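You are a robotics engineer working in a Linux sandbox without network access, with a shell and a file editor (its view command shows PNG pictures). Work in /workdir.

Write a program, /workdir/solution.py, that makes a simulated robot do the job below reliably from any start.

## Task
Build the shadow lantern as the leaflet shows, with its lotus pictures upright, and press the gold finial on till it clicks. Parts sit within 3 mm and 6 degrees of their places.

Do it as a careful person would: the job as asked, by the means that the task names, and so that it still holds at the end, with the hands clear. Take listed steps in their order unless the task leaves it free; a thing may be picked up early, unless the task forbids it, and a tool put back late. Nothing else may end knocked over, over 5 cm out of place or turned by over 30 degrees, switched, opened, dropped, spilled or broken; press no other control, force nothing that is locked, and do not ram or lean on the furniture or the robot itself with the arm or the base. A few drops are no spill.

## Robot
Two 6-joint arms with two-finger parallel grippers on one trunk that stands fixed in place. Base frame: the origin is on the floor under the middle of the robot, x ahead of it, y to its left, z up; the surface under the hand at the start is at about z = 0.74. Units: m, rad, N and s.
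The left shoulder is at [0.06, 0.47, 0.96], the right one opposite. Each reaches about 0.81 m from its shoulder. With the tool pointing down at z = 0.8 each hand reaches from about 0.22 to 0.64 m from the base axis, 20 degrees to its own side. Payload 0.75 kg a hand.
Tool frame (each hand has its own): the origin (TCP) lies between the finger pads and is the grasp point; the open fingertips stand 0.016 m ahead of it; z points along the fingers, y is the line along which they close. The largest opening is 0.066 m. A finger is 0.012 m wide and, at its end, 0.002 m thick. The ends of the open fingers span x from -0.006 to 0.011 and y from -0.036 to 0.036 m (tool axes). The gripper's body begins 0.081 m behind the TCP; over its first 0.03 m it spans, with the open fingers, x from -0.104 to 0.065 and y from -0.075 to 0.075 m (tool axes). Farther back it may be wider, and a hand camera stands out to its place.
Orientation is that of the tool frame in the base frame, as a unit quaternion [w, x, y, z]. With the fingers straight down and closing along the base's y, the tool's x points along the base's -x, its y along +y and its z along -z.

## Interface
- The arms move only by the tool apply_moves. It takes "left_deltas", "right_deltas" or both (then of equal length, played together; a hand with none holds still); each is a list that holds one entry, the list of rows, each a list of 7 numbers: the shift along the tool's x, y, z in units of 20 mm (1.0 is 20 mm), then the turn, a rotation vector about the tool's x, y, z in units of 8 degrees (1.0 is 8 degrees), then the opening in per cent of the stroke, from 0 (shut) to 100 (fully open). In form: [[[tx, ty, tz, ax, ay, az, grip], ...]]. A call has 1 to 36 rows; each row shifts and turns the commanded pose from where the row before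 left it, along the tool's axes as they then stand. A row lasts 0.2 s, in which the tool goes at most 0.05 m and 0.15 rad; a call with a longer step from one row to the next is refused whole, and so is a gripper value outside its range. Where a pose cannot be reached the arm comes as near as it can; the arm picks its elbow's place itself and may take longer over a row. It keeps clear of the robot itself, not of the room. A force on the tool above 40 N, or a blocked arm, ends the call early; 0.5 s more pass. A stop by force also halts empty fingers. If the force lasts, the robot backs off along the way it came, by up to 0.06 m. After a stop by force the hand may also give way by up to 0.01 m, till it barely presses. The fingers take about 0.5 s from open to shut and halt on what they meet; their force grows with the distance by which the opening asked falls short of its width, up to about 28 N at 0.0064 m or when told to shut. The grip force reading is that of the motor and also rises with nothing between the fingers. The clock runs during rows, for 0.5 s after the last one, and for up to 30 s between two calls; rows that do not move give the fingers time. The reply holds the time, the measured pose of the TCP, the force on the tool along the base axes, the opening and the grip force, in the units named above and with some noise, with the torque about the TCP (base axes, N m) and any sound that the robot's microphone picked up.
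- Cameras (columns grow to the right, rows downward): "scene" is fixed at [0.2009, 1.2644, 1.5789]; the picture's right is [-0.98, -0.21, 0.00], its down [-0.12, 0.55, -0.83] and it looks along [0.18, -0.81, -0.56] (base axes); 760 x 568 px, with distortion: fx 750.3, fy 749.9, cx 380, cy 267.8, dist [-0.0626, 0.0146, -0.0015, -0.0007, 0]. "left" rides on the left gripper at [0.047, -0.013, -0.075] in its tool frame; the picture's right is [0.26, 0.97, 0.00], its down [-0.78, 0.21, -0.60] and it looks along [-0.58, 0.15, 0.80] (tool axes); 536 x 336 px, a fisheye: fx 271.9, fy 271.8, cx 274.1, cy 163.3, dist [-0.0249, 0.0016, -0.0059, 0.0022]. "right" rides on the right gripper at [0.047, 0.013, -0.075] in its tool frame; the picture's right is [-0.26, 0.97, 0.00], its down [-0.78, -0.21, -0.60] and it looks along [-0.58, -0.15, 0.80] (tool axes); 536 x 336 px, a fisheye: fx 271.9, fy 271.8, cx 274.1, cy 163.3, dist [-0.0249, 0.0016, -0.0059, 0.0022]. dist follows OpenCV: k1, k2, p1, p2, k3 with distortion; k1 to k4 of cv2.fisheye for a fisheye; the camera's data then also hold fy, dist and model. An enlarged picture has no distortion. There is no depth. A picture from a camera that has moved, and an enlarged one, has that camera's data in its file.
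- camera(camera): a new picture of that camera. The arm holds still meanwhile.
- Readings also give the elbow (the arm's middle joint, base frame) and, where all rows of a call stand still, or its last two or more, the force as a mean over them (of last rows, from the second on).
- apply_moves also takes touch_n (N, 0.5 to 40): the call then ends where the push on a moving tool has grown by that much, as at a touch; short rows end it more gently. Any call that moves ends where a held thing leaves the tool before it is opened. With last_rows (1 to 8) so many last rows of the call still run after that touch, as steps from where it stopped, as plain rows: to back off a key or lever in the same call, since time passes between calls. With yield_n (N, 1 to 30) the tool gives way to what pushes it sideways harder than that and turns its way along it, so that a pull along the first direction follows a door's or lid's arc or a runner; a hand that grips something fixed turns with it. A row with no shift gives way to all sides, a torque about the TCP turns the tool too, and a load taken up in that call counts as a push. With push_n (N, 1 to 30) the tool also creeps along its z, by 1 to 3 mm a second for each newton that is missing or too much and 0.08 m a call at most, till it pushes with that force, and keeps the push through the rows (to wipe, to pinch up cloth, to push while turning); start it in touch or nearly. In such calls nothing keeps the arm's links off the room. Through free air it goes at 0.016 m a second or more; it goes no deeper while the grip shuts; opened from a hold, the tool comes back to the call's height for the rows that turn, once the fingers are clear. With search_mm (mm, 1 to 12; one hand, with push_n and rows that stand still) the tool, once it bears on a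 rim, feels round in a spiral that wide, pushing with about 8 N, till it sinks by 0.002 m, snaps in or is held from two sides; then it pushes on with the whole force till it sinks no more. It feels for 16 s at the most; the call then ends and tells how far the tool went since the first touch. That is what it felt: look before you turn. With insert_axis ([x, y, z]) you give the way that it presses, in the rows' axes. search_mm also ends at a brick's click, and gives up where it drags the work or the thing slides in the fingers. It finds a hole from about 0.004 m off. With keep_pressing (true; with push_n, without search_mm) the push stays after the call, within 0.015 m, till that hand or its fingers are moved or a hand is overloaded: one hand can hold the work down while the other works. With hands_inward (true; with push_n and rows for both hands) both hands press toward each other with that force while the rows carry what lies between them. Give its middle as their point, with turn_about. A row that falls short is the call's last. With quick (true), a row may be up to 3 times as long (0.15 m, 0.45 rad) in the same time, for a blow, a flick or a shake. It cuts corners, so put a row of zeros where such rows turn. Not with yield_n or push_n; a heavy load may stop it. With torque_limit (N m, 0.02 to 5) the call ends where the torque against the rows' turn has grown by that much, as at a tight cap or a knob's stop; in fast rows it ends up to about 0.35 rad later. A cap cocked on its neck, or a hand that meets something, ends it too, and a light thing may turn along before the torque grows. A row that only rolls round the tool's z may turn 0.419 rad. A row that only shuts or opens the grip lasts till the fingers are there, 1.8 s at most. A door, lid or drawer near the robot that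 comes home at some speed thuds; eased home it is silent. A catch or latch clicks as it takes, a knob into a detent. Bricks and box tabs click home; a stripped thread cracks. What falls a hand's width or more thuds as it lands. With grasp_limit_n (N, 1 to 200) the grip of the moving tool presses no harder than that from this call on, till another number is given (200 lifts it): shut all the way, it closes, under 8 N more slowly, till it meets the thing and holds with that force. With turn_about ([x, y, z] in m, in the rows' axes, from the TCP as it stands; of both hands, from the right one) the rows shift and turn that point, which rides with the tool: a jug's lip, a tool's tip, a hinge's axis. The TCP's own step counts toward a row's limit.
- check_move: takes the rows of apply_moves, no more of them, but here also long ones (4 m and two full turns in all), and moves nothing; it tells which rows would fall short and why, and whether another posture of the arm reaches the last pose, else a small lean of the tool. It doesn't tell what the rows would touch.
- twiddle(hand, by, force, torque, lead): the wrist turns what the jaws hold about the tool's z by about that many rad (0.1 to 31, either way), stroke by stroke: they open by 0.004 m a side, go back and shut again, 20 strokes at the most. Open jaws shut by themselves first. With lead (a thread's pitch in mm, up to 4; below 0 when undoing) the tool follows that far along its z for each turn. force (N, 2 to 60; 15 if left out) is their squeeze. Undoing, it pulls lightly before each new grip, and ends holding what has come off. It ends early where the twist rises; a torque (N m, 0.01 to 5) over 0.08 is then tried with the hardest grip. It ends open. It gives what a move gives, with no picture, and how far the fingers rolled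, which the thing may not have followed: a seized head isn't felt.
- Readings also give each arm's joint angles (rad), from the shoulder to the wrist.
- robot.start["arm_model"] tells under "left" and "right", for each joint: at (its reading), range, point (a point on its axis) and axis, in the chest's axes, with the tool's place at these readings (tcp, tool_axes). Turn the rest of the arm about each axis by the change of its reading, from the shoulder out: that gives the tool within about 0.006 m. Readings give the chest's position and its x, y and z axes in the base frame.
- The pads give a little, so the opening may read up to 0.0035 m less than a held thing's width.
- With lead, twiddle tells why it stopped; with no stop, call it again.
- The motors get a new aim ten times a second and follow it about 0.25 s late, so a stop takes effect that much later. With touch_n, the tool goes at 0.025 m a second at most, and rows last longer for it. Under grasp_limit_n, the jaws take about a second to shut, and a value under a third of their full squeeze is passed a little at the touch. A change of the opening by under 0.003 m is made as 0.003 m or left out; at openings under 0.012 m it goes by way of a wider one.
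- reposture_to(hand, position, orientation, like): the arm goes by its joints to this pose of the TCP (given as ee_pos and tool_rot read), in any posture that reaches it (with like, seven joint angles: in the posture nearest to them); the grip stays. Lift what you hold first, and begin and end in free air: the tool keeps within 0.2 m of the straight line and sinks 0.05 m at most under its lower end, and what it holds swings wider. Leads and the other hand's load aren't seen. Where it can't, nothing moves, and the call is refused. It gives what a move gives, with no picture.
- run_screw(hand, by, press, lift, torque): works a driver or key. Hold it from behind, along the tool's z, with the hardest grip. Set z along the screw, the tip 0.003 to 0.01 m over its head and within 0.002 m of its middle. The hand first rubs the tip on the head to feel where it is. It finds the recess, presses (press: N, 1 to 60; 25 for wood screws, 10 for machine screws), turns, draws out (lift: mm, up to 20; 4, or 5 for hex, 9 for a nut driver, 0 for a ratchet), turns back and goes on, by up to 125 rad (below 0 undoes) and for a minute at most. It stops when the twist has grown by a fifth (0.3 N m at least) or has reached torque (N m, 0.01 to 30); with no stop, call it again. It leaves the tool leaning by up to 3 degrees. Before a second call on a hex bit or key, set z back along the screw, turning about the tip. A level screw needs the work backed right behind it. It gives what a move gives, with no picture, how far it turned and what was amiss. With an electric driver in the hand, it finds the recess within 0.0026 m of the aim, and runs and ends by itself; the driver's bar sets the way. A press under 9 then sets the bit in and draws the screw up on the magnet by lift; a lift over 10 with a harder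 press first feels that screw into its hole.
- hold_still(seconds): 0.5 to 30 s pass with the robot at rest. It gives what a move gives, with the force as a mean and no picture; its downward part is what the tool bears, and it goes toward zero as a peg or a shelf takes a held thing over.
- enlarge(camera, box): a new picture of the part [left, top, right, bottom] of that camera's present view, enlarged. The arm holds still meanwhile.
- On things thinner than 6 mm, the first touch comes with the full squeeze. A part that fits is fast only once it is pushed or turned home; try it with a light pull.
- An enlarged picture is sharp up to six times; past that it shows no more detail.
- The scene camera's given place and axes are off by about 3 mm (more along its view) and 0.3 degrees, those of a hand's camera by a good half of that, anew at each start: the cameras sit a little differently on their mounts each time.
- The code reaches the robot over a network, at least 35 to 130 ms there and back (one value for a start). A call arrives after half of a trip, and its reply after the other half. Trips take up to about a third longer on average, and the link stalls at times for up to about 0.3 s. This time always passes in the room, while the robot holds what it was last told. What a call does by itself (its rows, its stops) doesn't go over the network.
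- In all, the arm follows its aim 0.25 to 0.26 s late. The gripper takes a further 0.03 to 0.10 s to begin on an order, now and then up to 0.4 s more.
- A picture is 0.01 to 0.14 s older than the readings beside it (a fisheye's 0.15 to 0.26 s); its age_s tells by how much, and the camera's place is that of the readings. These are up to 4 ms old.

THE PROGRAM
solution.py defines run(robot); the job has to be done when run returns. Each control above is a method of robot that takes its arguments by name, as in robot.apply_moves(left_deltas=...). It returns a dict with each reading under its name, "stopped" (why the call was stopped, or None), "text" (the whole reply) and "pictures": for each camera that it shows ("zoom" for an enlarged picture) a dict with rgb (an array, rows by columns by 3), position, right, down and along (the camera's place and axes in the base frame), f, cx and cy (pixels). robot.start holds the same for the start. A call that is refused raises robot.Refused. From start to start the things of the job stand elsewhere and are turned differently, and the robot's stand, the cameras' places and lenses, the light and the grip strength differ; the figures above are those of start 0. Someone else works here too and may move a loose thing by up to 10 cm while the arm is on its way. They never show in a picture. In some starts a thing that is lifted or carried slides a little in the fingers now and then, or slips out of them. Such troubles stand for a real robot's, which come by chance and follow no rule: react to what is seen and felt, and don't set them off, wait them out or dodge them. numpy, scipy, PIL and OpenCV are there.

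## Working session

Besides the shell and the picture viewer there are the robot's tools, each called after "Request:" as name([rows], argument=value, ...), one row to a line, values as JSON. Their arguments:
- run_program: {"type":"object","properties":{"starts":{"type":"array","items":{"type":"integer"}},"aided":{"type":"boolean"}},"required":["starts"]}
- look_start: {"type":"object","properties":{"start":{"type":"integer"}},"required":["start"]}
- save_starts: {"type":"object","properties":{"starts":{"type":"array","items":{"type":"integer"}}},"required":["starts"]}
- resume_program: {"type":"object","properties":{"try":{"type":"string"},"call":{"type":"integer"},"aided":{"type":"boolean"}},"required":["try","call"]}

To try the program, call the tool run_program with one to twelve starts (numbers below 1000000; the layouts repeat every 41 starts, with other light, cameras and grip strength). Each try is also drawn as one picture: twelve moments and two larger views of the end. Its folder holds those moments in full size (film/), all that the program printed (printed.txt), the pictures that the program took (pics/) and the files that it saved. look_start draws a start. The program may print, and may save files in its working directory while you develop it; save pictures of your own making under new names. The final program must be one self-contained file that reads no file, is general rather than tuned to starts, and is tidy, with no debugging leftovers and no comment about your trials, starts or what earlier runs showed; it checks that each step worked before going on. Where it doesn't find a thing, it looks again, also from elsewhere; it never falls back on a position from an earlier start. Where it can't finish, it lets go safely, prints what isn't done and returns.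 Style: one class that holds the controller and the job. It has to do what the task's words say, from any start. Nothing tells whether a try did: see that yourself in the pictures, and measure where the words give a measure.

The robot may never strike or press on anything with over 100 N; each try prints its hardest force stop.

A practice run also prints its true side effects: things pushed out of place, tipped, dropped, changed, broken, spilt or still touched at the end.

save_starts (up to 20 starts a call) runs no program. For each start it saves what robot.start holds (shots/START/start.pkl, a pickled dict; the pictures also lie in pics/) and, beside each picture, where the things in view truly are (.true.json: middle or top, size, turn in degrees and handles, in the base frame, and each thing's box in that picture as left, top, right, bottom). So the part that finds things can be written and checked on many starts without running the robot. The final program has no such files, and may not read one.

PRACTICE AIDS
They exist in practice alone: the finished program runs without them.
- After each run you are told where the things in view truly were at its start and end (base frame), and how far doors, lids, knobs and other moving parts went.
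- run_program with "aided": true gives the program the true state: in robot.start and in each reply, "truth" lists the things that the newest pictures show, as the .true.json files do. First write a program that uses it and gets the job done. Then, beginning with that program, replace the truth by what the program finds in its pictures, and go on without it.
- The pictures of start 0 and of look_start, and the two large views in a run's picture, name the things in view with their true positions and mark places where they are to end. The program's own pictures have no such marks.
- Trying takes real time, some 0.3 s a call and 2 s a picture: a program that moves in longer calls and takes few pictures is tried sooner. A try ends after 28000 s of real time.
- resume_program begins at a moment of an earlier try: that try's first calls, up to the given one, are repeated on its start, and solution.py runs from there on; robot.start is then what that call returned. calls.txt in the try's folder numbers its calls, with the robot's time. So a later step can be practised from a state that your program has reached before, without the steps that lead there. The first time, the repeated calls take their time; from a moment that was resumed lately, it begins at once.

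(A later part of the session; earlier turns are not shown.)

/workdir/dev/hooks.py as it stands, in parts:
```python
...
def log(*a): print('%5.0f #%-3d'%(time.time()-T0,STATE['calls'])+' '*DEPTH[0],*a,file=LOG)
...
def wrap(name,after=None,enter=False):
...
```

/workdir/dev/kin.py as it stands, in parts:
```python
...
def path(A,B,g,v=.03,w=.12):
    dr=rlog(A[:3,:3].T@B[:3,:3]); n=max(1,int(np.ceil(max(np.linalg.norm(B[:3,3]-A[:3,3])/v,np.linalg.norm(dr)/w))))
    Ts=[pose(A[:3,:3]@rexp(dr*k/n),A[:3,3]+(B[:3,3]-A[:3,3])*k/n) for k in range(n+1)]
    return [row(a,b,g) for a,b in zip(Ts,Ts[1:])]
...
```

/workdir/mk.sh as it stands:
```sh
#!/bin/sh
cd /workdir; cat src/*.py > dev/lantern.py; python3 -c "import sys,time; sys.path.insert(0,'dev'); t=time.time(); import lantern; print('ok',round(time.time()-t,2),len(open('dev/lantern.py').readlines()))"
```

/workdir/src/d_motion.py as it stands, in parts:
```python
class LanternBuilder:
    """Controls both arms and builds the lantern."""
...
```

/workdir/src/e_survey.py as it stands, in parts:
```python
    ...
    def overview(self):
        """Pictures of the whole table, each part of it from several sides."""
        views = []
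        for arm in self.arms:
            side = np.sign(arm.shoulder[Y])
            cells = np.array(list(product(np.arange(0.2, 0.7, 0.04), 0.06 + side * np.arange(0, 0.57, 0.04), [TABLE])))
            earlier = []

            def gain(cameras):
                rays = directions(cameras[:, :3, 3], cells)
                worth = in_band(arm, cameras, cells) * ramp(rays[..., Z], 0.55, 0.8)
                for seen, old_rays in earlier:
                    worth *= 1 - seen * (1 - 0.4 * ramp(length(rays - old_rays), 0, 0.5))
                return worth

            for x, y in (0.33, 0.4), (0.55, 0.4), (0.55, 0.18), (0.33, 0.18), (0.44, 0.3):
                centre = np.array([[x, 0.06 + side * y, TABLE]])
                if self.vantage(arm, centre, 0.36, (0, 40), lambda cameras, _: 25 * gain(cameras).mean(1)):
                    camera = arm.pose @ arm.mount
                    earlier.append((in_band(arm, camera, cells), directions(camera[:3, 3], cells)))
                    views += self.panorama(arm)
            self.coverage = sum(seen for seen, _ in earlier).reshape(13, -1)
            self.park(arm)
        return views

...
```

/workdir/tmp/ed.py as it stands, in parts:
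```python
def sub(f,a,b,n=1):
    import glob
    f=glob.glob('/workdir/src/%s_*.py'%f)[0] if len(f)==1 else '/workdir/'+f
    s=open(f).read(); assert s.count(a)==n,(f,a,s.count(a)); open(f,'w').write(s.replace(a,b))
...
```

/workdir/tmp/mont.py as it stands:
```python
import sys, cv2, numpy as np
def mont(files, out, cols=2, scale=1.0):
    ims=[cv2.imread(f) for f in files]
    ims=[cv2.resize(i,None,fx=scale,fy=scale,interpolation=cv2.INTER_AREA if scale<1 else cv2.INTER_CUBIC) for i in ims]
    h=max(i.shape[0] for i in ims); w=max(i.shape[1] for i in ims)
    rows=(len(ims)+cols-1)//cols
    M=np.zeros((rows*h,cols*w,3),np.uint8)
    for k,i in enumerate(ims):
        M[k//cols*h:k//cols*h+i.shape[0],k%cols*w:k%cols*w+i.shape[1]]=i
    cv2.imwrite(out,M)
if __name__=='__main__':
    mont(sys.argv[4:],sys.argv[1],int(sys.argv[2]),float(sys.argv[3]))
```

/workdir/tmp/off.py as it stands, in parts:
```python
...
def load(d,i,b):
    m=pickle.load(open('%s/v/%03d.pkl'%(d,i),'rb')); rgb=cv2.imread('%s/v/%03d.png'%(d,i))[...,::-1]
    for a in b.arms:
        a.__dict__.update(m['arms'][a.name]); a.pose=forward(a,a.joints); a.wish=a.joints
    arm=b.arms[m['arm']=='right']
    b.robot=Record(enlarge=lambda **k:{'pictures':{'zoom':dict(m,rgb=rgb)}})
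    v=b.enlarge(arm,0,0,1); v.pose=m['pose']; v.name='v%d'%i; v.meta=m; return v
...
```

```bash
cd /workdir; cat dev/hooks.py tmp/ed.py tmp/off.py tmp/det.py; cat solution.py; ls runs
```

```text
"""Development logging, wrapped round lantern.py without changing it."""
import functools, pickle, time, traceback, os
import numpy as np, cv2
import lantern as L
np.set_printoptions(precision=1,suppress=True,linewidth=220)
LOG=open('log.txt','a',buffering=1); T0=time.time(); DEPTH=[0]; STATE={'calls':0,'views':0,'robot_s':0}
def log(*a): print('%5.0f #%-3d'%(time.time()-T0,STATE['calls'])+' '*DEPTH[0],*a,file=LOG)
def brief(x):
    if isinstance(x,L.Record): return getattr(x,'name','rec')
    if isinstance(x,np.ndarray):
        if x.shape==(4,4): return 'T%s'%np.round(x[:3,3]*1e3,1)
        return str(np.round(x,2).tolist()) if x.size<=6 else 'a%s'%(x.shape,)
    if isinstance(x,(list,tuple)): return '['+','.join(map(brief,x))+']' if len(x)<5 else 'list%d'%len(x)
    if isinstance(x,dict): return 'dict'
    if isinstance(x,float): return '%.3g'%x
    return str(x)[:40]
def wrap(name,after=None,enter=False):
    f=getattr(L.LanternBuilder,name,None)
    if f is None: return
    @functools.wraps(f)
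    def g(self,*a,**k):
        t=time.process_time()
        if enter: log('>',name,*map(brief,a))
        DEPTH[0]+=1
        try: r=f(self,*a,**k)
        except Exception as e:
            DEPTH[0]-=1; log('!',name,type(e).__name__,e); raise
        DEPTH[0]-=1
        extra=after(self,r,*a,**k) if after else ''
        if extra is not None: log(name,*([] if enter else map(brief,a[:2])),'->',brief(r),extra,'cpu %.1f'%(time.process_time()-t) if time.process_time()-t>.5 else '')
        return r
    setattr(L.LanternBuilder,name,g)
class Spy:
    def __init__(s,robot): s.robot=robot; s.start=robot.start; s.Refused=robot.Refused; s.truth=robot.start.get('truth')
    def __getattr__(s,n):
        def f(**k):
            t=time.time(); r=getattr(s.robot,n)(**k); STATE['calls']+=1; STATE['robot_s']+=time.time()-t
            if r.get('truth'): s.truth=r['truth']
            if n=='enlarge': s.picture=r['pictures']['zoom']; s.box=k['box']
            odd=[l for l in r['text'].split('\n') if not l.startswith(('clock','left','right','chest'))]
            if n not in('enlarge','camera') and (odd or r['stopped']): log('TEXT',n,r['stopped'],' | '.join(odd)[:600])
            return r
        return f
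def light(t): return (t.name,L.world(t),None if t.parent is None else t.parent.name)
def after_snap(self,v,arm,*a):
    i=STATE['views']; STATE['views']+=1; v.name='v%d'%i; p=self.robot.picture
    os.makedirs('v',exist_ok=True); cv2.imwrite('v/%03d.png'%i,p['rgb'][...,::-1])
    pickle.dump(dict(f=p['f'],cx=p['cx'],cy=p['cy'],pose=v.pose,arm=arm.name,call=STATE['calls'],truth=self.robot.truth,things=[light(t) for t in self.things],
        arms={a.name:dict(joints=a.joints,width=a.width,offsets=a.offsets,mount=a.mount) for a in self.arms}),open('v/%03d.pkl'%i,'wb'))
    return 'f %.0f'%p['f']
def after_follow(self,r,arm,path,*a,**k):
    MOVES.append((arm.name,arm.aim,arm.joints-arm.offsets,arm.rising,arm.offsets,np.array(path)[-6:],arm.load and arm.load.name,np.array(self.reply[arm.name+'_contact_force'])))
    e=L.difference(arm.pose,L.forward(arm,arm.wish))*1e3
    return 'dq %s e %s w %.1f F %s'%((arm.joints-arm.wish)*1e3*(2*arm.rising-1),e[:3],arm.width*1e3,np.array(self.reply[arm.name+'_contact_force']))+' '+''.join('-+'[i] for i in arm.rising)
MOVES=[]
def after_adjust(self,r,s):
    pickle.dump((s,[a.given_mount for a in self.arms],self.base.pose,self.robot.start.get('truth')),open('sight.pkl','wb'))
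    return 'base %s yaw %.1f '%(self.base.pose[:3,3]*1e3,np.degrees(np.arctan2(*self.base.pose[[1,0],0])))+' '.join('%s %s'%(a.offsets*1e3,L.difference(a.mount,a.given_mount)*1e3) for a in self.arms)
def after_calibrate(self,r):
    b=[t for t in self.robot.truth or [] if t['name']=='lantern base']
    return 'TRUE %s'%[(t['centre'],t['yaw']) for t in b]
wrap('enlarge',after_snap); wrap('follow',after_follow); wrap('adjust',after_adjust); wrap('calibrate',after_calibrate,True)
wrap('synchronise',lambda s,r,a:'aim-read %s'%((a.aim-a.joints+a.offsets)*1e3))
wrap('route',lambda s,r,*a,**k:None if r and len(r)==1 else '')
for n in('vantage','locate'): wrap(n)
wrap('overview',lambda s,r:'\n%s'%s.coverage,True)
def run(robot,job=None):
    b=L.LanternBuilder(Spy(robot))
    try: job(b) if job else b.run()
    except Exception: log(traceback.format_exc()); print(traceback.format_exc()[-400:])
    pickle.dump(MOVES,open('moves.pkl','wb'))
    log('END',STATE,'cpu %.0f'%time.process_time())
def sub(f,a,b,n=1):
    import glob
    f=glob.glob('/workdir/src/%s_*.py'%f)[0] if len(f)==1 else '/workdir/'+f
    s=open(f).read(); assert s.count(a)==n,(f,a,s.count(a)); open(f,'w').write(s.replace(a,b))
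def cut(f,a,b,new):
    import glob
    f=glob.glob('/workdir/src/%s_*.py'%f)[0] if len(f)==1 else '/workdir/'+f
    s=open(f).read(); assert s.count(a)==1,(f,a,s.count(a)); i=s.index(a); j=len(s) if b is None else s.index(b,i+1); open(f,'w').write(s[:i]+new+s[j:])
def add(f,new):
    import glob
    open(glob.glob('/workdir/src/%s_*.py'%f)[0],'a').write(new)
import sys,glob,pickle,time; sys.path.insert(0,'/workdir/dev')
from lantern import *
import lantern as L
np.set_printoptions(precision=1,suppress=True,linewidth=220)
ST=pickle.load(open('/workdir/shots/0/start.pkl','rb'))
def load(d,i,b):
    m=pickle.load(open('%s/v/%03d.pkl'%(d,i),'rb')); rgb=cv2.imread('%s/v/%03d.png'%(d,i))[...,::-1]
    for a in b.arms:
        a.__dict__.update(m['arms'][a.name]); a.pose=forward(a,a.joints); a.wish=a.joints
    arm=b.arms[m['arm']=='right']
    b.robot=Record(enlarge=lambda **k:{'pictures':{'zoom':dict(m,rgb=rgb)}})
    v=b.enlarge(arm,0,0,1); v.pose=m['pose']; v.name='v%d'%i; v.meta=m; return v
def builder(): return LanternBuilder(Record(start=ST))
def truth(d):
    t=pickle.load(open(d+'/sight.pkl','rb')); b=[x for x in t[3] if x['name']=='lantern base'][0]
    Bt=shift(*b['centre'][:2],TABLE)@turn(Z,np.radians(b['yaw'])); M=t[2]@inverse(Bt)
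    if M[0,0]<0: M=t[2]@turn(Z,np.pi)@inverse(Bt)
    out=[dict(x,at=apply(M,np.array(x['centre']))[0]) for x in t[3]]
    return t[2],out
def overlay(v,things,scene,reach=MM,scale=1):
    im=cv2.resize((v.image[...,::-1]*255).astype(np.uint8),None,fx=scale,fy=scale,interpolation=cv2.INTER_CUBIC)
    for e in matches([v],things,scene,reach):
        ok=(e.weights>.3)&(np.abs(e.offsets)<np.maximum(1,.4*MM*e.scale))
        for p,o,t in zip(e.pixels,ok,e.telling): cv2.circle(im,tuple(np.round(((p+.5)*scale-.5)*8).astype(int).tolist()),8,((0,255,0) if o else (255,0,255)) if t else ((255,255,0) if o else (128,0,128)),-1,cv2.LINE_AA,3)
    return im
def grid(ims,cols,out='/workdir/tmp/m.png',size=None):
    if size: ims=[cv2.resize(i,(size,size),interpolation=cv2.INTER_AREA) for i in ims]
    ims=ims+[ims[0]*0]*(-len(ims)%cols); cv2.imwrite(out,np.vstack([np.hstack(ims[i:i+cols]) for i in range(0,len(ims),cols)]))
from off import *
loc=LanternBuilder.locate; SC=[]
def l2(s,*a,**k): r=loc(s,*a,**k); SC.append('%.2f'%r); return r
LanternBuilder.locate=l2
ims=[]
for d in sorted(glob.glob(sys.argv[1])):
    n=len(glob.glob(d+'/v/*.png'))
    if n<30: continue
    b=builder(); B,T=truth(d); V=[load(d,i,b) for i in range(14,n)]; b.base.pose=B; b.things=[b.base]; P={p.name:p for p in b.parts}; print(d)
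    def rep(nm,ok,parts):
        global t0
        s=''
        for p in parts if ok else []:
            c=apply(world(p),p.shape.centre)[0]; t=min([t for t in T if p.name.split()[-2] in t['name'] and 'board' not in t['name']],key=lambda t:length(t['at']-c))
            s+=' %s t%.0f/%d'%((c-t['at'])*1e3,np.degrees(np.arccos(world(p)[2,2])),t['tilt'])
        print('  ',nm,ok,*SC,s,'%.1fs'%(time.time()-t0)); SC.clear(); t0=time.time()
    t0=time.time(); ok=b.find_leaflet(V); rep('leaflet %s'%(difference(b.things[-1].pose,B)[:3]*1e3),ok,[])
    rep('roof',b.find(P['roof 1'],V),[P['roof 1']])
    for k,r,s in(('post',POST_RACK,POST_SLOTS),('panel',PANEL_RACK,PANEL_SLOTS)): rep(k,b.find_board(V,k,r,s),[p for p in b.parts if k in p.name][::3])
    for k in('drum 1','tea light 1','tea light 2','finial 1'): rep(k,b.find(P[k],V),[P[k]])
    lf=[t for t in b.things if t.name=='leaflet']
    if lf: ims+=[overlay(v,[t for t in b.things if len(t.shape.edges)],b.things) for v in showing(V,lf[0],b.things,2)]
    pickle.dump([(t.name,world(t)) for t in b.things],open(d+'/stock.pkl','wb'))
grid(ims[:12],4,size=480)
import sys; sys.path.insert(0,'/workdir/dev')
import hooks
def run(robot): hooks.run(robot)
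003_start1
004_start1
005_start0
006_start0
007_start0
008_start13
009_start0
010_start25
011_start25
012_start17
012_start25
012_start4
013_start4
014_start25
015_start25
016_start25
017_start25
018_start25
019_start25
020_start0
021_start10
021_start14
021_start17
021_start19
021_start26
021_start29
021_start3
021_start7
```

View /workdir/start0/pics/000_scene.png

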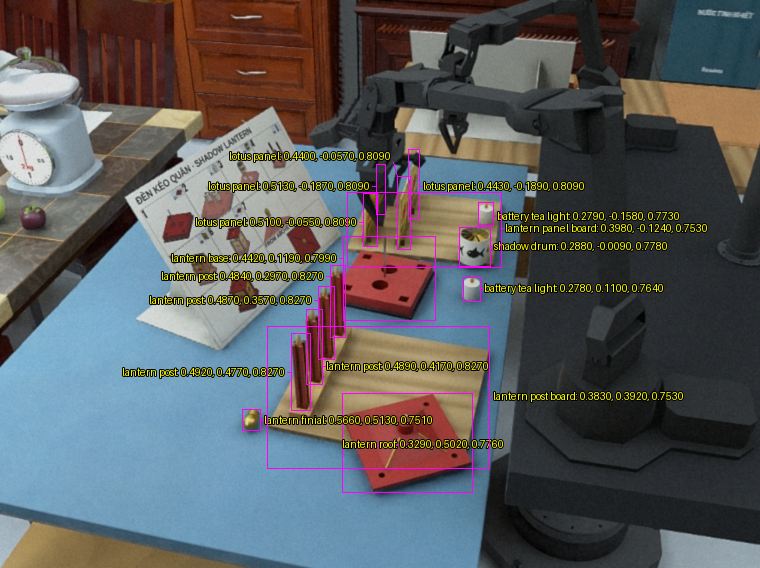

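```bash
cd /workdir; ls runs/021_start3 | head -20; cat >> dev/hooks.py <<'E'

# checkpoints
def shared():
    m={}
    for k,v in vars(L).items():
        if isinstance(v,L.Record): m[k]=v
        elif isinstance(v,list) and v and isinstance(v[0],L.Record): m.update({'%s/%d'%(k,i):x for i,x in enumerate(v)})
        elif k=='KINDS': m.update({'K/'+n:x for n,x in v.items()})
    return m
def save(b,label=''):
    ids={id(v):k for k,v in shared().items()}
    class P(pickle.Pickler):
        def persistent_id(s,o): return ids.get(id(o))
    os.makedirs('ck',exist_ok=True)
    d={k:v for k,v in vars(b).items() if k not in('robot','reply')}; d['reply']={k:v for k,v in b.reply.items() if k!='pictures'}
    P(open('ck/%d.pkl'%STATE['calls'],'wb')).dump((d,dict(STATE),b.robot.truth)); log('CHECKPOINT',label)
def restore(f,robot):
    m=shared()
    class U(pickle.Unpickler):
        def persistent_load(s,k): return m[k]
    d,st,tr=U(open(f,'rb')).load(); b=L.LanternBuilder.__new__(L.LanternBuilder); b.__dict__.update(d); b.robot=robot; STATE.update(st); robot.truth=tr
    return b
E
python3 - <<'E'
import sys; sys.path.insert(0,'/workdir/tmp')
from ed import *
sub('dev/hooks.py',"wrap('overview',lambda s,r:'\\n%s'%s.coverage,True)","wrap('overview',lambda s,r:save(s) or '',True)")
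sub('e',"            self.coverage = sum(seen for seen, _ in earlier).reshape(13, -1)\n","")
sub('dev/hooks.py',"LOG=open('log.txt','a',buffering=1)","LOG=open('log.txt' if '/runs/' in os.getcwd() else '/workdir/tmp/log.txt','a',buffering=1)")
E
./mk.sh; grep -n "def take" -A28 dev/h.py
```

```text
calls.txt
film
film.png
log.txt
moves.pkl
pics
printed.txt
sight.pkl
solution.py
stock.pkl
v
ok 0.47 960
137:def take(s,a,G,op,app=.04,lim=200,name=None):
138-    s.g[a]=op; s.go(a,up(back(G,app+.02),.1),s.K[a].q0); settle(s,a,back(G,app),G[:3,2],tol=.0012); advance(s,a,G[:3,2]*app,.01)
139-    if name: s.play(a,[],still=2); s.zoom(a,G[:3,3],.05,name)
140-    s.grip(a,0,grasp_limit_n=lim)
```

Request:
run_program(starts=[14,19,1,2,8,15,25,0], aided=true)

```text
start 14: the program ran to its end; ended at 137 s after 66 calls; force stops 0; side effects: none; picture: runs/022_start14/film.png
truly, at the start (base frame, m): lantern base middle [0.408, 0.057, 0.799], turned -88.0 degrees; lantern post middle [0.444, 0.391, 0.827], turned -93.0 degrees; lantern post middle [0.441, 0.331, 0.827], turned -93.0 degrees; lantern post middle [0.438, 0.271, 0.827], turned -93.0 degrees; lantern post middle [0.436, 0.211, 0.827], turned -93.0 degrees; lantern roof middle [0.294, 0.446, 0.776], turned -41.0 degrees; lotus panel middle [0.394, -0.173, 0.809], turned -96.0 degrees; lotus panel middle [0.379, -0.304, 0.809], turned -96.0 degrees; lotus panel middle [0.464, -0.18, 0.809], turned -96.0 degrees; lotus panel middle [0.449, -0.312, 0.809], turned -96.0 degrees; battery tea light middle [0.221, 0.026, 0.764], turned -30.0 degrees; battery tea light middle [0.223, -0.37, 0.764], turned -20.0 degrees; shadow drum middle [0.22, -0.141, 0.778], turned -25.0 degrees; lantern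 finial middle [0.202, -0.055, 0.751], turned -149.0 degrees; lantern post board middle [0.335, 0.306, 0.753], turned -93.0 degrees; lantern panel board middle [0.344, -0.233, 0.753], turned -96.0 degrees
truly, at the end (base frame, m): lantern base middle [0.408, 0.057, 0.799], turned -88.0 degrees; lantern post middle [0.444, 0.391, 0.827], turned -93.0 degrees; lantern post middle [0.441, 0.331, 0.827], turned -93.0 degrees; lantern post middle [0.438, 0.271, 0.827], turned -93.0 degrees; lantern post middle [0.436, 0.211, 0.827], turned -93.0 degrees; lantern roof middle [0.294, 0.446, 0.776], turned -41.0 degrees; lotus panel middle [0.394, -0.173, 0.809], turned -96.0 degrees; lotus panel middle [0.379, -0.304, 0.809], turned -96.0 degrees; lotus panel middle [0.464, -0.18, 0.809], turned -96.0 degrees; lotus panel middle [0.449, -0.312, 0.809], turned -96.0 degrees; battery tea light middle [0.221, 0.026, 0.764], turned -30.0 degrees; battery tea light middle [0.223, -0.37, 0.764], turned -20.0 degrees; shadow drum middle [0.22, -0.141, 0.778], turned -25.0 degrees; lantern finial middle [0.202, -0.055, 0.751], turned -149.0 degrees; lantern post board middle [0.335, 0.306, 0.753], turned -93.0 degrees

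start 19: the program ran to its end; ended at 140 s after 67 calls; force stops 0; side effects: none; picture: runs/022_start19/film.png
truly, at the start (base frame, m): lantern base middle [0.361, 0.024, 0.799], turned -96.0 degrees; lantern post middle [0.462, 0.405, 0.827], turned -93.0 degrees; lantern post middle [0.459, 0.345, 0.827], turned -93.0 degrees; lantern post middle [0.456, 0.285, 0.827], turned -93.0 degrees; lantern post middle [0.453, 0.225, 0.827], turned -93.0 degrees; lantern roof middle [0.3, 0.468, 0.775], turned 10.0 degrees; lotus panel middle [0.395, -0.155, 0.809], turned -88.0 degrees; lotus panel middle [0.398, -0.287, 0.809], turned -88.0 degrees; lotus panel middle [0.465, -0.153, 0.809], turned -88.0 degrees; lotus panel middle [0.468, -0.285, 0.809], turned -88.0 degrees; battery tea light middle [0.259, -0.409, 0.764], turned -176.0 degrees; battery tea light middle [0.522, -0.305, 0.764], turned 175.0 degrees; shadow drum middle [0.343, -0.132, 0.778], turned 89.0 degrees; lantern finial middle [0.356, 0.175, 0.753], turned -82.0 degrees; lantern panel board middle [0.353, -0.222, 0.753], turned -88.0 degrees; lantern post board middle [0.353, 0.32, 0.753], turned -93.0 degrees
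truly, at the end (base frame, m): lantern base middle [0.361, 0.024, 0.799], turned -96.0 degrees; lantern post middle [0.462, 0.405, 0.827], turned -93.0 degrees; lantern post middle [0.459, 0.345, 0.827], turned -93.0 degrees; lantern post middle [0.456, 0.285, 0.827], turned -93.0 degrees; lantern post middle [0.453, 0.225, 0.827], turned -93.0 degrees; lantern roof middle [0.3, 0.468, 0.775], turned 10.0 degrees; lotus panel middle [0.395, -0.155, 0.809], turned -88.0 degrees; lotus panel middle [0.398, -0.287, 0.809], turned -88.0 degrees; lotus panel middle [0.465, -0.153, 0.809], turned -88.0 degrees; lotus panel middle [0.468, -0.285, 0.809], turned -88.0 degrees; battery tea light middle [0.259, -0.409, 0.764], turned -176.0 degrees; battery tea light middle [0.522, -0.305, 0.764], turned 175.0 degrees; shadow drum middle [0.343, -0.132, 0.778], turned 89.0 degrees; lantern finial middle [0.356, 0.175, 0.753], turned -82.0 degrees; lantern post board middle [0.353, 0.32, 0.753], turned -93.0 degrees

start 1: the program ran to its end; ended at 134 s after 66 calls; force stops 0; side effects: none; picture: runs/022_start1/film.png
truly, at the start (base frame, m): lantern base middle [0.388, -0.009, 0.799], turned -95.0 degrees; lantern post middle [0.452, 0.328, 0.827], turned -93.0 degrees; lantern post middle [0.448, 0.268, 0.827], turned -93.0 degrees; lantern post middle [0.445, 0.208, 0.827], turned -93.0 degrees; lantern post middle [0.441, 0.149, 0.827], turned -93.0 degrees; lantern roof middle [0.276, 0.365, 0.776], turned 30.0 degrees; lotus panel middle [0.371, -0.235, 0.809], turned -91.0 degrees; lotus panel middle [0.369, -0.367, 0.809], turned -91.0 degrees; lotus panel middle [0.441, -0.236, 0.809], turned -91.0 degrees; lotus panel middle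 [0.439, -0.368, 0.809], turned -91.0 degrees; battery tea light middle [0.559, -0.34, 0.764], turned 67.0 degrees; battery tea light middle [0.335, -0.172, 0.773], turned 40.0 degrees; shadow drum middle [0.217, -0.223, 0.778], turned 167.0 degrees; lantern finial middle [0.222, -0.003, 0.751], turned -122.0 degrees; lantern panel board middle [0.327, -0.3, 0.753], turned -91.0 degrees; lantern post board middle [0.342, 0.244, 0.753], turned -93.0 degrees
truly, at the end (base frame, m): lantern base middle [0.388, -0.009, 0.799], turned -95.0 degrees; lantern post middle [0.452, 0.328, 0.827], turned -93.0 degrees; lantern post middle [0.448, 0.268, 0.827], turned -93.0 degrees; lantern post middle [0.445, 0.208, 0.827], turned -93.0 degrees; lantern post middle [0.441, 0.149, 0.827], turned -93.0 degrees; lantern roof middle [0.276, 0.365, 0.776], turned 30.0 degrees; lotus panel middle [0.371, -0.235, 0.809], turned -91.0 degrees; lotus panel middle [0.369, -0.367, 0.809], turned -91.0 degrees; lotus panel middle [0.441, -0.236, 0.809], turned -91.0 degrees; lotus panel middle [0.439, -0.368, 0.809], turned -91.0 degrees; battery tea light middle [0.559, -0.34, 0.764], turned 67.0 degrees; battery tea light middle [0.335, -0.172, 0.773], turned 40.0 degrees; shadow drum middle [0.217, -0.223, 0.778], turned 167.0 degrees; lantern finial middle [0.222, -0.003, 0.751], turned -122.0 degrees; lantern panel board middle [0.327, -0.3, 0.753], turned -91.0 degrees

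start 2: the program ran to its end; ended at 143 s after 66 calls; force stops 0; side effects: none; picture: runs/022_start2/film.png
truly, at the start (base frame, m): lantern base middle [0.447, 0.051, 0.799], turned -93.0 degrees; lantern post middle [0.499, 0.44, 0.827], turned -97.0 degrees; lantern post middle [0.491, 0.381, 0.827], turned -97.0 degrees; lantern post middle [0.484, 0.321, 0.827], turned -97.0 degrees; lantern post middle [0.476, 0.262, 0.827], turned -97.0 degrees; lantern roof middle [0.357, 0.494, 0.776], turned -96.0 degrees; lotus panel middle [0.428, -0.116, 0.809], turned -89.0 degrees; lotus panel middle [0.431, -0.248, 0.809], turned -89.0 degrees; lotus panel middle [0.498, -0.114, 0.809], turned -89.0 degrees; lotus panel middle [0.501, -0.246, 0.809], turned -89.0 degrees; battery tea light middle [0.36, -0.231, 0.773], turned 122.0 degrees; battery tea light middle [0.317, -0.007, 0.764], turned -158.0 degrees; shadow drum middle [0.669, -0.227, 0.768], turned -172.0 degrees; lantern finial middle [0.345, 0.241, 0.761], turned -50.0 degrees; lantern panel board middle [0.386, -0.183, 0.753], turned -89.0 degrees; lantern post board middle [0.383, 0.364, 0.753], turned -97.0 degrees
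truly, at the end (base frame, m): lantern base middle [0.447, 0.051, 0.799], turned -93.0 degrees; lantern post middle [0.499, 0.44, 0.827], turned -97.0 degrees; lantern post middle [0.491, 0.381, 0.827], turned -97.0 degrees; lantern post middle [0.484, 0.321, 0.827], turned -97.0 degrees; lantern post middle [0.476, 0.262, 0.827], turned -97.0 degrees; lantern roof middle [0.357, 0.494, 0.776], turned -96.0 degrees; lotus panel middle [0.428, -0.116, 0.809], turned -89.0 degrees; lotus panel middle [0.431, -0.248, 0.809], turned -89.0 degrees; lotus panel middle [0.498, -0.114, 0.809], turned -89.0 degrees; lotus panel middle [0.501, -0.246, 0.809], turned -89.0 degrees; battery tea light middle [0.36, -0.231, 0.773], turned 122.0 degrees; battery tea light middle [0.317, -0.007, 0.764], turned -158.0 degrees; shadow drum middle [0.669, -0.227, 0.768], turned -172.0 degrees; lantern finial middle [0.345, 0.241, 0.761], turned -50.0 degrees; lantern post board middle [0.383, 0.364, 0.753], turned -97.0 degrees; cake box leaflet middle [0.33, -0.751, 0.873], turned 0.0 degrees

start 8: the program ran to its end; ended at 133 s after 66 calls; force stops 0; side effects: none; picture: runs/022_start8/film.png
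truly, at the start (base frame, m): lantern base middle [0.452, 0.006, 0.799], turned -102.0 degrees; lantern post middle [0.475, 0.427, 0.827], turned -91.0 degrees; lantern post middle [0.474, 0.367, 0.827], turned -91.0 degrees; lantern post middle [0.473, 0.307, 0.827], turned -91.0 degrees; lantern post middle [0.472, 0.247, 0.827], turned -91.0 degrees; lantern roof middle [0.324, 0.483, 0.775], turned -40.0 degrees; lotus panel middle [0.443, -0.174, 0.809], turned -90.0 degrees; lotus panel middle [0.443, -0.306, 0.809], turned -90.0 degrees; lotus panel middle [0.513, -0.174, 0.809], turned -90.0 degrees; lotus panel middle [0.513, -0.306, 0.809], turned -90.0 degrees; battery tea light middle [0.595, -0.307, 0.764], turned 83.0 degrees; battery tea light middle [0.354, -0.402, 0.764], turned 4.0 degrees; shadow drum middle [0.288, -0.099, 0.776], turned -133.0 degrees; lantern finial middle [0.361, 0.132, 0.751], turned -110.0 degrees; lantern panel board middle [0.4, -0.24, 0.753], turned -90.0 degrees; lantern post board middle [0.369, 0.338, 0.753], turned -91.0 degrees
truly, at the end (base frame, m): lantern base middle [0.452, 0.006, 0.799], turned -102.0 degrees; lantern post middle [0.475, 0.427, 0.827], turned -91.0 degrees; lantern post middle [0.474, 0.367, 0.827], turned -91.0 degrees; lantern post middle [0.473, 0.307, 0.827], turned -91.0 degrees; lantern post middle [0.472, 0.247, 0.827], turned -91.0 degrees; lantern roof middle [0.324, 0.483, 0.775], turned -40.0 degrees; lotus panel middle [0.443, -0.174, 0.809], turned -90.0 degrees; lotus panel middle [0.443, -0.306, 0.809], turned -90.0 degrees; lotus panel middle [0.513, -0.174, 0.809], turned -90.0 degrees; lotus panel middle [0.513, -0.306, 0.809], turned -90.0 degrees; battery tea light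 middle [0.595, -0.307, 0.764], turned 83.0 degrees; battery tea light middle [0.354, -0.402, 0.764], turned 4.0 degrees; shadow drum middle [0.288, -0.099, 0.776], turned -133.0 degrees; lantern finial middle [0.361, 0.132, 0.751], turned -110.0 degrees; lantern post board middle [0.369, 0.338, 0.753], turned -91.0 degrees

start 15: the program ran to its end; ended at 135 s after 66 calls; force stops 0; side effects: none; picture: runs/022_start15/film.png
truly, at the start (base frame, m): lantern base middle [0.5, 0.085, 0.799], turned -72.0 degrees; lantern post middle [0.557, 0.429, 0.827], turned -96.0 degrees; lantern post middle [0.551, 0.369, 0.827], turned -96.0 degrees; lantern post middle [0.546, 0.309, 0.827], turned -96.0 degrees; lantern post middle [0.54, 0.25, 0.827], turned -96.0 degrees; lantern roof middle [0.441, 0.435, 0.776], turned 7.0 degrees; lotus panel middle [0.473, -0.139, 0.809], turned -87.0 degrees; lotus panel middle [0.481, -0.271, 0.809], turned -87.0 degrees; lotus panel middle [0.543, -0.135, 0.809], turned -87.0 degrees; lotus panel middle [0.551, -0.266, 0.809], turned -87.0 degrees; battery tea light middle [0.627, -0.201, 0.755], turned -90.0 degrees; battery tea light middle [0.346, -0.385, 0.755], turned 9.0 degrees; shadow drum middle [0.38, -0.169, 0.778], turned -69.0 degrees; lantern finial middle [0.32, 0.131, 0.751], turned -109.0 degrees; lantern panel board middle [0.434, -0.207, 0.753], turned -87.0 degrees; lantern post board middle [0.444, 0.35, 0.753], turned -96.0 degrees
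truly, at the end (base frame, m): lantern base middle [0.5, 0.085, 0.799], turned -72.0 degrees; lantern post middle [0.557, 0.429, 0.827], turned -96.0 degrees; lantern post middle [0.551, 0.369, 0.827], turned -96.0 degrees; lantern post middle [0.546, 0.309, 0.827], turned -96.0 degrees; lantern post middle [0.54, 0.25, 0.827], turned -96.0 degrees; lantern roof middle [0.441, 0.435, 0.776], turned 7.0 degrees; lotus panel middle [0.473, -0.139, 0.809], turned -87.0 degrees; lotus panel middle [0.481, -0.271, 0.809], turned -87.0 degrees; lotus panel middle [0.543, -0.135, 0.809], turned -87.0 degrees; lotus panel middle [0.551, -0.266, 0.809], turned -87.0 degrees; battery tea light middle [0.627, -0.201, 0.755], turned -90.0 degrees; battery tea light middle [0.346, -0.385, 0.755], turned 9.0 degrees; shadow drum middle [0.38, -0.169, 0.778], turned -69.0 degrees; lantern finial middle [0.32, 0.131, 0.751], turned -109.0 degrees; cake box leaflet middle [0.38, -0.751, 0.873], turned 0.0 degrees; lantern post board middle [0.444, 0.35, 0.753], turned -96.0 degrees

start 25: the program ran to its end; ended at 134 s after 66 calls; force stops 0; side effects: none; picture: runs/022_start25/film.png
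truly, at the start (base frame, m): lantern base middle [0.372, 0.121, 0.799], turned -99.0 degrees; lantern post middle [0.452, 0.519, 0.827], turned -94.0 degrees; lantern post middle [0.447, 0.459, 0.827], turned -94.0 degrees; lantern post middle [0.443, 0.399, 0.827], turned -94.0 degrees; lantern post middle [0.439, 0.339, 0.827], turned -94.0 degrees; lantern roof middle [0.282, 0.516, 0.776], turned 28.0 degrees; lotus panel middle [0.385, -0.082, 0.809], turned -97.0 degrees; lotus panel middle [0.369, -0.213, 0.809], turned -97.0 degrees; lotus panel middle [0.454, -0.09, 0.809], turned -97.0 degrees; lotus panel middle [0.439, -0.221, 0.809], turned -97.0 degrees; battery tea light middle [0.43, -0.007, 0.764], turned -176.0 degrees; battery tea light middle [0.333, -0.023, 0.773], turned -130.0 degrees; shadow drum middle [0.642, -0.177, 0.768], turned 35.0 degrees; lantern finial middle [0.528, 0.503, 0.751], turned 74.0 degrees; lantern panel board middle [0.334, -0.143, 0.753], turned -97.0 degrees; shadow lantern leaflet middle [0.648, 0.123, 0.873], turned -95.0 degrees
truly, at the end (base frame, m): lantern base middle [0.372, 0.121, 0.799], turned -99.0 degrees; lantern post middle [0.452, 0.519, 0.827], turned -94.0 degrees; lantern post middle [0.447, 0.459, 0.827], turned -94.0 degrees; lantern post middle [0.443, 0.399, 0.827], turned -94.0 degrees; lantern post middle [0.439, 0.339, 0.827], turned -94.0 degrees; lantern roof middle [0.282, 0.516, 0.776], turned 28.0 degrees; lotus panel middle [0.385, -0.082, 0.809], turned -97.0 degrees; lotus panel middle [0.369, -0.213, 0.809], turned -97.0 degrees; lotus panel middle [0.454, -0.09, 0.809], turned -97.0 degrees; lotus panel middle [0.439, -0.221, 0.809], turned -97.0 degrees; battery tea light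 middle [0.43, -0.007, 0.764], turned -176.0 degrees; battery tea light middle [0.333, -0.023, 0.773], turned -130.0 degrees; shadow drum middle [0.642, -0.177, 0.768], turned 35.0 degrees; lantern finial middle [0.528, 0.503, 0.751], turned 74.0 degrees; cake box leaflet middle [0.28, -0.701, 0.873], turned 0.0 degrees; lantern post board middle [0.34, 0.437, 0.753], turned -94.0 degrees

start 0: the program ran to its end; ended at 122 s after 64 calls; force stops 0; side effects: none; picture: runs/022_start0/film.png
truly, at the start (base frame, m): lantern base middle [0.442, 0.119, 0.799], turned -97.0 degrees; lantern post middle [0.492, 0.477, 0.827], turned -92.0 degrees; lantern post middle [0.489, 0.417, 0.827], turned -92.0 degrees; lantern post middle [0.487, 0.357, 0.827], turned -92.0 degrees; lantern post middle [0.484, 0.297, 0.827], turned -92.0 degrees; lantern roof middle [0.329, 0.502, 0.776], turned -149.0 degrees; lotus panel middle [0.44, -0.057, 0.809], turned -89.0 degrees; lotus panel middle [0.443, -0.189, 0.809], turned -89.0 degrees; lotus panel middle [0.51, -0.055, 0.809], turned -89.0 degrees; lotus panel middle [0.513, -0.187, 0.809], turned -89.0 degrees; battery tea light middle [0.278, 0.11, 0.764], turned 93.0 degrees; battery tea light middle [0.279, -0.158, 0.773], turned -43.0 degrees; shadow drum middle [0.288, -0.009, 0.778], turned 61.0 degrees; lantern finial middle [0.566, 0.513, 0.751], turned 2.0 degrees; lantern panel board middle [0.398, -0.124, 0.753], turned -89.0 degrees; lantern post board middle [0.383, 0.392, 0.753], turned -92.0 degrees
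truly, at the end (base frame, m): lantern base middle [0.442, 0.119, 0.799], turned -97.0 degrees; lantern post middle [0.492, 0.477, 0.827], turned -92.0 degrees; lantern post middle [0.489, 0.417, 0.827], turned -92.0 degrees; lantern post middle [0.487, 0.357, 0.827], turned -92.0 degrees; lantern post middle [0.484, 0.297, 0.827], turned -92.0 degrees; lantern roof middle [0.329, 0.502, 0.776], turned -149.0 degrees; lotus panel middle [0.44, -0.057, 0.809], turned -89.0 degrees; lotus panel middle [0.443, -0.189, 0.809], turned -89.0 degrees; lotus panel middle [0.51, -0.055, 0.809], turned -89.0 degrees; lotus panel middle [0.513, -0.187, 0.809], turned -89.0 degrees; battery tea light middle [0.278, 0.11, 0.764], turned 93.0 degrees; battery tea light middle [0.279, -0.158, 0.773], turned -43.0 degrees; shadow drum middle [0.288, -0.009, 0.778], turned 61.0 degrees; lantern finial middle [0.566, 0.513, 0.751], turned 2.0 degrees; cake box leaflet middle [0.33, -0.701, 0.873], turned 0.0 degrees; lantern post board middle [0.383, 0.392, 0.753], turned -92.0 degrees
```

```bash
cd /workdir; for d in runs/022_*; do echo $d $(grep -c "locate" $d/log.txt) $(grep "locate" $d/log.txt | sed 's/.*-> //' | awk '{printf "%s ",$1}'); grep -E "Trace|Error|TEXT" $d/log.txt | cut -c1-200| head -3; done; tail -22 runs/022_start0/log.txt | cut -c1-170; sed -n 1,60p tmp/e.py; python3 - <<'E'
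import pickle
for r in ('011','018','019'):
    p=pickle.load(open('/workdir/runs/%s_start25/pics.pkl'%r,'rb')); print(r,type(p),[k for k in p] if isinstance(p,dict) else [x.get('name') for x in p])
E
```

```text
runs/022_start0 19 0.753 0.935 0.24 0.144 0.172 0.232 0.999 0.991 0.969 0.891 0.889 0.894 0.987 0.877 0.953 0.873 0.991 0.821 0.924
runs/022_start1 19 0.691 0.858 0.129 0.0632 0.132 0.181 0.871 1 0.874 1 0.996 0.886 1 0.989 0.883 0.996 0.952 0.879 1
runs/022_start14 19 0.711 0.88 0.0513 0.165 0.261 0.2 0.989 0.888 0.84 0.988 0.996 0.927 1 0.974 0.886 0.992 0.992 0.978 0.987
runs/022_start15 19 0.723 0.895 0.191 0.137 0.182 0.111 1 0.873 0.996 0.95 0.985 1 0.989 0.984 0.991 0.996 0.851 0.996 0.996
runs/022_start19 17 0.724 0.969 0.107 0.0532 0.897 0.774 0.863 0.873 0.823 0.992 0.875 0.984 0.871 0.9 0.991 0.998 0.894
runs/022_start2 19 0.798 0.982 0.271 0.145 0.0639 0.0382 0.993 0.892 0.899 1 0.949 0.86 0.98 0.883 0.938 0.995 0.857 0.983 0.762
runs/022_start25 19 0.686 0.961 0.0622 0.058 0.291 0.178 0.976 0.89 0.889 0.883 0.893 0.781 0.988 0.891 0.994 0.771 0.774 0.983 0.891
runs/022_start8 19 0.802 0.989 0.274 0.204 0.207 0.149 0.873 0.999 0.887 0.993 0.996 0.871 0.987 1 0.992 0.996 0.938 0.998 0.871
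   86 #50   enlarge right 90 -> v24 f 513 
   87 #51   enlarge right 262 -> v25 f 513 
   91 #52    follow right a(26, 6) -> None dq [ 1.   5.7  6.5  2.3 -6.1 -1.5] e [ 0.7 -0.9 -0.8] w 66.0 F [-6.5 -0.3 -3.2] -+---+ 
   91 #52   vantage right [[0.55, -0.34, 0.74]] -> True  
   92 #53   enlarge right 90 -> v26 f 513 
   92 #54   enlarge right 262 -> v27 f 513 
   95 #55    follow right a(14, 6) -> None dq [-0.   2.9  7.7 -0.4  8.5  1.7] e [ 0.1  0.1 -0.8] w 66.0 F [4.7 2.9 2.8] +-+--- 
   95 #55   vantage right [[0.55, -0.12, 0.74]] -> True  
   96 #56   enlarge right 90 -> v28 f 513 
   96 #57   enlarge right 262 -> v29 f 513 
   99 #58    follow right a(14, 6) -> None dq [-0.6  0.6  1.9  0.2  0.3 -0.3] e [ 0.1 -0.5 -0.4] w 66.0 F [2.2 4.4 2.2] +-+-+- 
   99 #58   vantage right [[0.33, -0.12, 0.74]] -> True  
  100 #59   enlarge right 90 -> v30 f 513 
  100 #60   enlarge right 262 -> v31 f 513 
  104 #61    follow right a(17, 6) -> None dq [ 5.   0.4  1.8  3.9  3.8 -0.8] e [ 1.9 -0.8  0.3] w 66.0 F [-6.7 -5.1 -3.6] -+-+-+ 
  104 #61   vantage right [[0.44, -0.24, 0.74]] -> True  
  104 #62   enlarge right 90 -> v32 f 513 
  105 #63   enlarge right 262 -> v33 f 513 
  108 #64   follow right a(18, 6) -> None dq [-1.5  0.3 -2.8 -0.1  2.9 -2.1] e [0.8 0.3 1.2] w 66.0 F [2.4 1.4 4.4] --++-- 
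  108 #64  CHECKPOINT 
  108 #64  overview -> list20  cpu 1.6
  108 #64  END {'calls': 64, 'views': 34, 'robot_s': 98.44324278831482} cpu 9
import sys; sys.path.insert(0,'dev')
from dims import *
import pickle
np.set_printoptions(precision=2,suppress=True,linewidth=250)
PICS=pickle.load(open('runs/011_start25/pics.pkl','rb'))
def P(yaw,x,y,z): return pose(Rz(np.radians(yaw)),[x,y,z])
def dofit(name,mk,p,Ts,prefix,fixed=(),sig=[.003]*3+[.03]*3,show=2,others=(),pics=None,R0=20,tol=[.0006]*3+[.002]*3):
    p=np.array(p,float)*1e-3; sh=mk(p); B=[Node(T,None,sh) for T in Ts]
    V=[View(z,Node(z['T'].copy())) for z in (pics or PICS) if z['name'].startswith(prefix)]
    pairs=[(v,b) for v in V for b in B]; T0=[v.node.T for v in V]
    fit(pairs,{b:sig for b in B},B+list(others),(R0,12,8))
    for it in range(8):
        for v,T in zip(V,T0): v.node.T=T
        free={b:sig for b in B}|{v.node:tol for v in V}
        M,C=fit(pairs,free,B+list(others),(12,8,5) if it<4 else (12,6,3))
        p,sd=dimstep(mk,p,B,[M],[free],fixed); sh=mk(p)
        for b in B: b.shape=sh
    print(name,p*1e3,'\n sd',sd*1e3,'good %.2f'%np.mean([good(m[2]) for m in M]))
    for b in B: print('  ',b.T[:3,3]*1e3,np.degrees(Ro.from_matrix(b.T[:3,:3]).as_euler('ZYX')))
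    return [cv2.resize(draw(v,M),(536,536)) for v in V],B
def post(p):
    w,a,zt,c,core,zc,r,zp,rt,top=p; s=Shape()
    for i in(-1,1):
        for j in(-1,1):
            x,y=i*(w-a)/2,j*(w-a)/2; s.solid(np.r_[box(a,a,0,zt-c,x,y),box(a-2*c,a-2*c,0,zt,x,y)],RED)
    return s.solid(box(core,core,0,zc),ANY,crease=False).solid(lathe([(r,zc),(r,zp),(rt,top)],24),WOOD,crease=False)
def rack(p):
    return Shape().solid(box(p[0],p[1],0,p[2]),WOOD).solid(box(p[3],p[4],p[2],p[5],0,p[6]),WOOD)
def roof(p):
    w,t,hr,hp,b0,b1,z1,kr,kz,c,pr,pz,pt,top=p; s=Shape().solid(box(w,w,0,t),RED).solid(np.r_[box(b0,b0,t,t),box(b1,b1,z1,z1)],RED)
    s.solid(lathe([(kr,z1),(kr,kz-c),(kr-c,kz)]),RED).solid(lathe([(pr,kz),(pr,pz),(pt,top)],24),WOOD,crease=False)
    for i in(-1,1):
        for j in(-1,1): s.rim(ring(hr,t,24,i*hp,j*hp),[0,0,1],RED)
    return s
def panel(p):
    w,t,h,fs,ft,fb=p; s=Shape()
    for i in(-1,1): s.solid(box(fs,t,0,h,i*(w-fs)/2),WOOD)
    s.solid(box(w-2*fs,t,h-ft,h),WOOD).solid(box(w-2*fs,t,0,fb),WOOD).solid(box(w-2*fs,.0006,fb,h-ft),ANY,edges=False)
    return s
def tea(p):
    r,h,c,fr,fz,top=p; return Shape().solid(lathe([(r-c,0),(r,c),(r,h-c),(r-c,h)]),WHITE).solid(lathe([(fr*.6,h),(fr,fz),(.0008,top)],16),ANY,crease=False)
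def drum(p): return Shape().solid(lathe([(p[0],0),(p[0],p[1])],24),ANY)
def fin(p):
    return Shape().solid(lathe([(p[0],0),(p[0],p[1])]),GOLD,crease=False).solid(lathe([(p[0],p[1]),(p[2],p[3]),(p[4],p[5]),(p[6],p[7]),(p[8],p[9])]),GOLD,crease=False)
if __name__=='__main__':
  out=[]
  rk=Node(P(-94,.34,.437,.74),None,rack(np.array([.26,.3,.01,.23,.03,.026,.105])))
  ims,B=dofit('post',post,[16,5,143,1,7,142,3,149,1,155],[P(-94,x,y,.75) for x,y in((.439,.339),(.443,.399),(.447,.459),(.452,.519))],'posts',sig=[.002,.002,1e-5,.01,.01,.03],others=[rk]); out+=[ims[1],ims[3]]
  ims,_=dofit('board',rack,[260,300,10,230,30,26,105],[P(-94,.34,.437,.74)],('board','posts','roof'),sig=[.003,.003,1e-5,1e-4,1e-4,.02],others=B); out+=[ims[0]]
  ims,_=dofit('roof',roof,[148,7,4,55,94,22,30,10,45,1,3,50,2,53],[P(28,.282,.516,.75)],'roof',sig=[.003,.003,1e-5,.003,.003,.03]); out+=ims[2:4]
  ims,_=dofit('panel',panel,[101,4,118,8,8,8],[P(-97,x,y,.75) for x,y in((.385,-.082),(.369,-.213),(.454,-.09),(.439,-.221))],'pan',sig=[.003,.003,1e-5,.04,.04,.03]); out+=ims[1:2]
  ims,_=dofit('tea',tea,[15,34,1,4,38,47],[P(0,.333,-.023,.75)],'tea',sig=[.003,.003,1e-5,.001,.001,.001]); out+=ims[1:2]
  ims,_=dofit('fin',fin,[8,10,10.5,14,11,20,8,28,2.5,34],[P(164,.528,.503,.751)@pose(rexp([0,-np.pi/2,0]))@pose(p=[0,0,-.017])],'fin',R0=30); out+=ims[:1]
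  cv2.imwrite('tmp/m.png',np.vstack([np.hstack(out[:4]),np.hstack(out[4:8])]))
011 <class 'list'> ['posts0', 'posts0_0', 'posts1', 'posts1_0', 'posts2', 'posts2_0', 'posts3', 'posts3_0', 'roof0', 'roof0_0', 'roof1', 'roof1_0', 'roof2', 'roof2_0', 'roof3', 'roof3_0', 'board0', 'board1', 'fin0', 'fin1', 'fin2', 'leaf0', 'leaf1', 'leaf2', 'pan0', 'pan0_0', 'pan1', 'pan1_0', 'pan2', 'pan2_0', 'pan3', 'pan3_0', 'tea0', 'tea1', 'tea2', 'drum0', 'drum1', 'drum2']
018 <class 'list'> ['drum_at', 'drum_held', 'drum0', 'drum1', 'pan_at', 'pan_held', 'rails', 'pan0', 'pan1', 'roof_at', 'roof_held', 'roof0']
019 <class 'list'> ['tea_at', 'tea_held', 'tea_over', 'tea_in', 'drum0', 'drum1', 'pan0', 'pan1', 'fin_at', 'fin_held', 'fin0', 'fin1']
```

```bash
cd /workdir; python3 tmp/mont.py tmp/m.png 5 0.6 runs/022_start0/v/0{14,15,16,17,18,19,20,21,22,23,24,25,26,27,28,29,30,31,32,33}.png; cat tmp/cal.py | head -50
```

```text
import sys,glob,pickle; sys.path.insert(0,'dev')
from lantern import *
np.set_printoptions(precision=1,suppress=True,linewidth=220)
def run(d,fixbase,shoulder,flex,scale=0):
    S,mounts,B,truth=pickle.load(open(d+'/sight.pkl','rb')); t=[t for t in truth if t['name']=='lantern base'][0]
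    Bt=shift(*t['centre'][:2],TABLE)@turn(Z,np.radians(t['yaw']))
    pri=np.concatenate([np.r_[np.full(6,.04),spread(2,2,.2,.2),np.full(3,shoulder),np.full(3,flex)]]*2+[spread(.3 if fixbase else 200,.01,.001,.3 if fixbase else 30),[scale+1e-9]])
    def res(x):
        out=[]
        for nm,m,o in zip(('left','right'),mounts,x[:36].reshape(2,18)):
            arm=Record(shoulder=np.array([.06,.47 if nm=='left' else -.47,.96])+o[12:15])
            q=np.array([s[0] for s in S[nm]]); C=np.array([s[1] for s in S[nm]]); C[:,:3,3]*=1+x[-1]
            T=forward(arm,q); W=T[:,:3,3]-.2*T[:,:3,2]; g=np.zeros_like(q); g[:,1]=o[15]*(length((W-arm.shoulder)[:,:2])-.4)/.4; g[:,2]=o[16]*(np.sin(q[:,1]+q[:,2])-1); g[:,4]=o[17]*length(T[:,:2,2])
            out.append((difference(forward(arm,q+o[:6]+g)@nudged(m,o[6:12])@C,nudged(Bt,x[36:42]))/spread(.4,.4,.12,.12)).ravel())
        return np.r_[np.concatenate(out),x/pri]
    o=least_squares(res,np.zeros(43),x_scale=pri,loss='soft_l1',f_scale=2); n=6*(len(S['left'])+len(S['right']))
    print(d[-7:],'cost %5.1f'%o.cost,'rms',(o.fun[:n].reshape(-1,6)*spread(.4,.4,.12,.12)).std(0)*1e3,'base',o.x[[36,37,41]]*1e3,'sh',o.x[12:15]*1e3,o.x[30:33]*1e3,'flex',o.x[15:18]*1e3,o.x[33:36]*1e3,'%.1f'%(o.x[-1]*1e3))
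if __name__=='__main__':
  for d in sorted(glob.glob('runs/021_*')):
    if d.endswith(('14','19')): continue
    for a in((0,1e-6,1e-6),(1,1e-6,1e-6),(1,.005,1e-6),(1,1e-6,.02),(1,1e-6,1e-6,.01)): run(d,*a)
    print()
```

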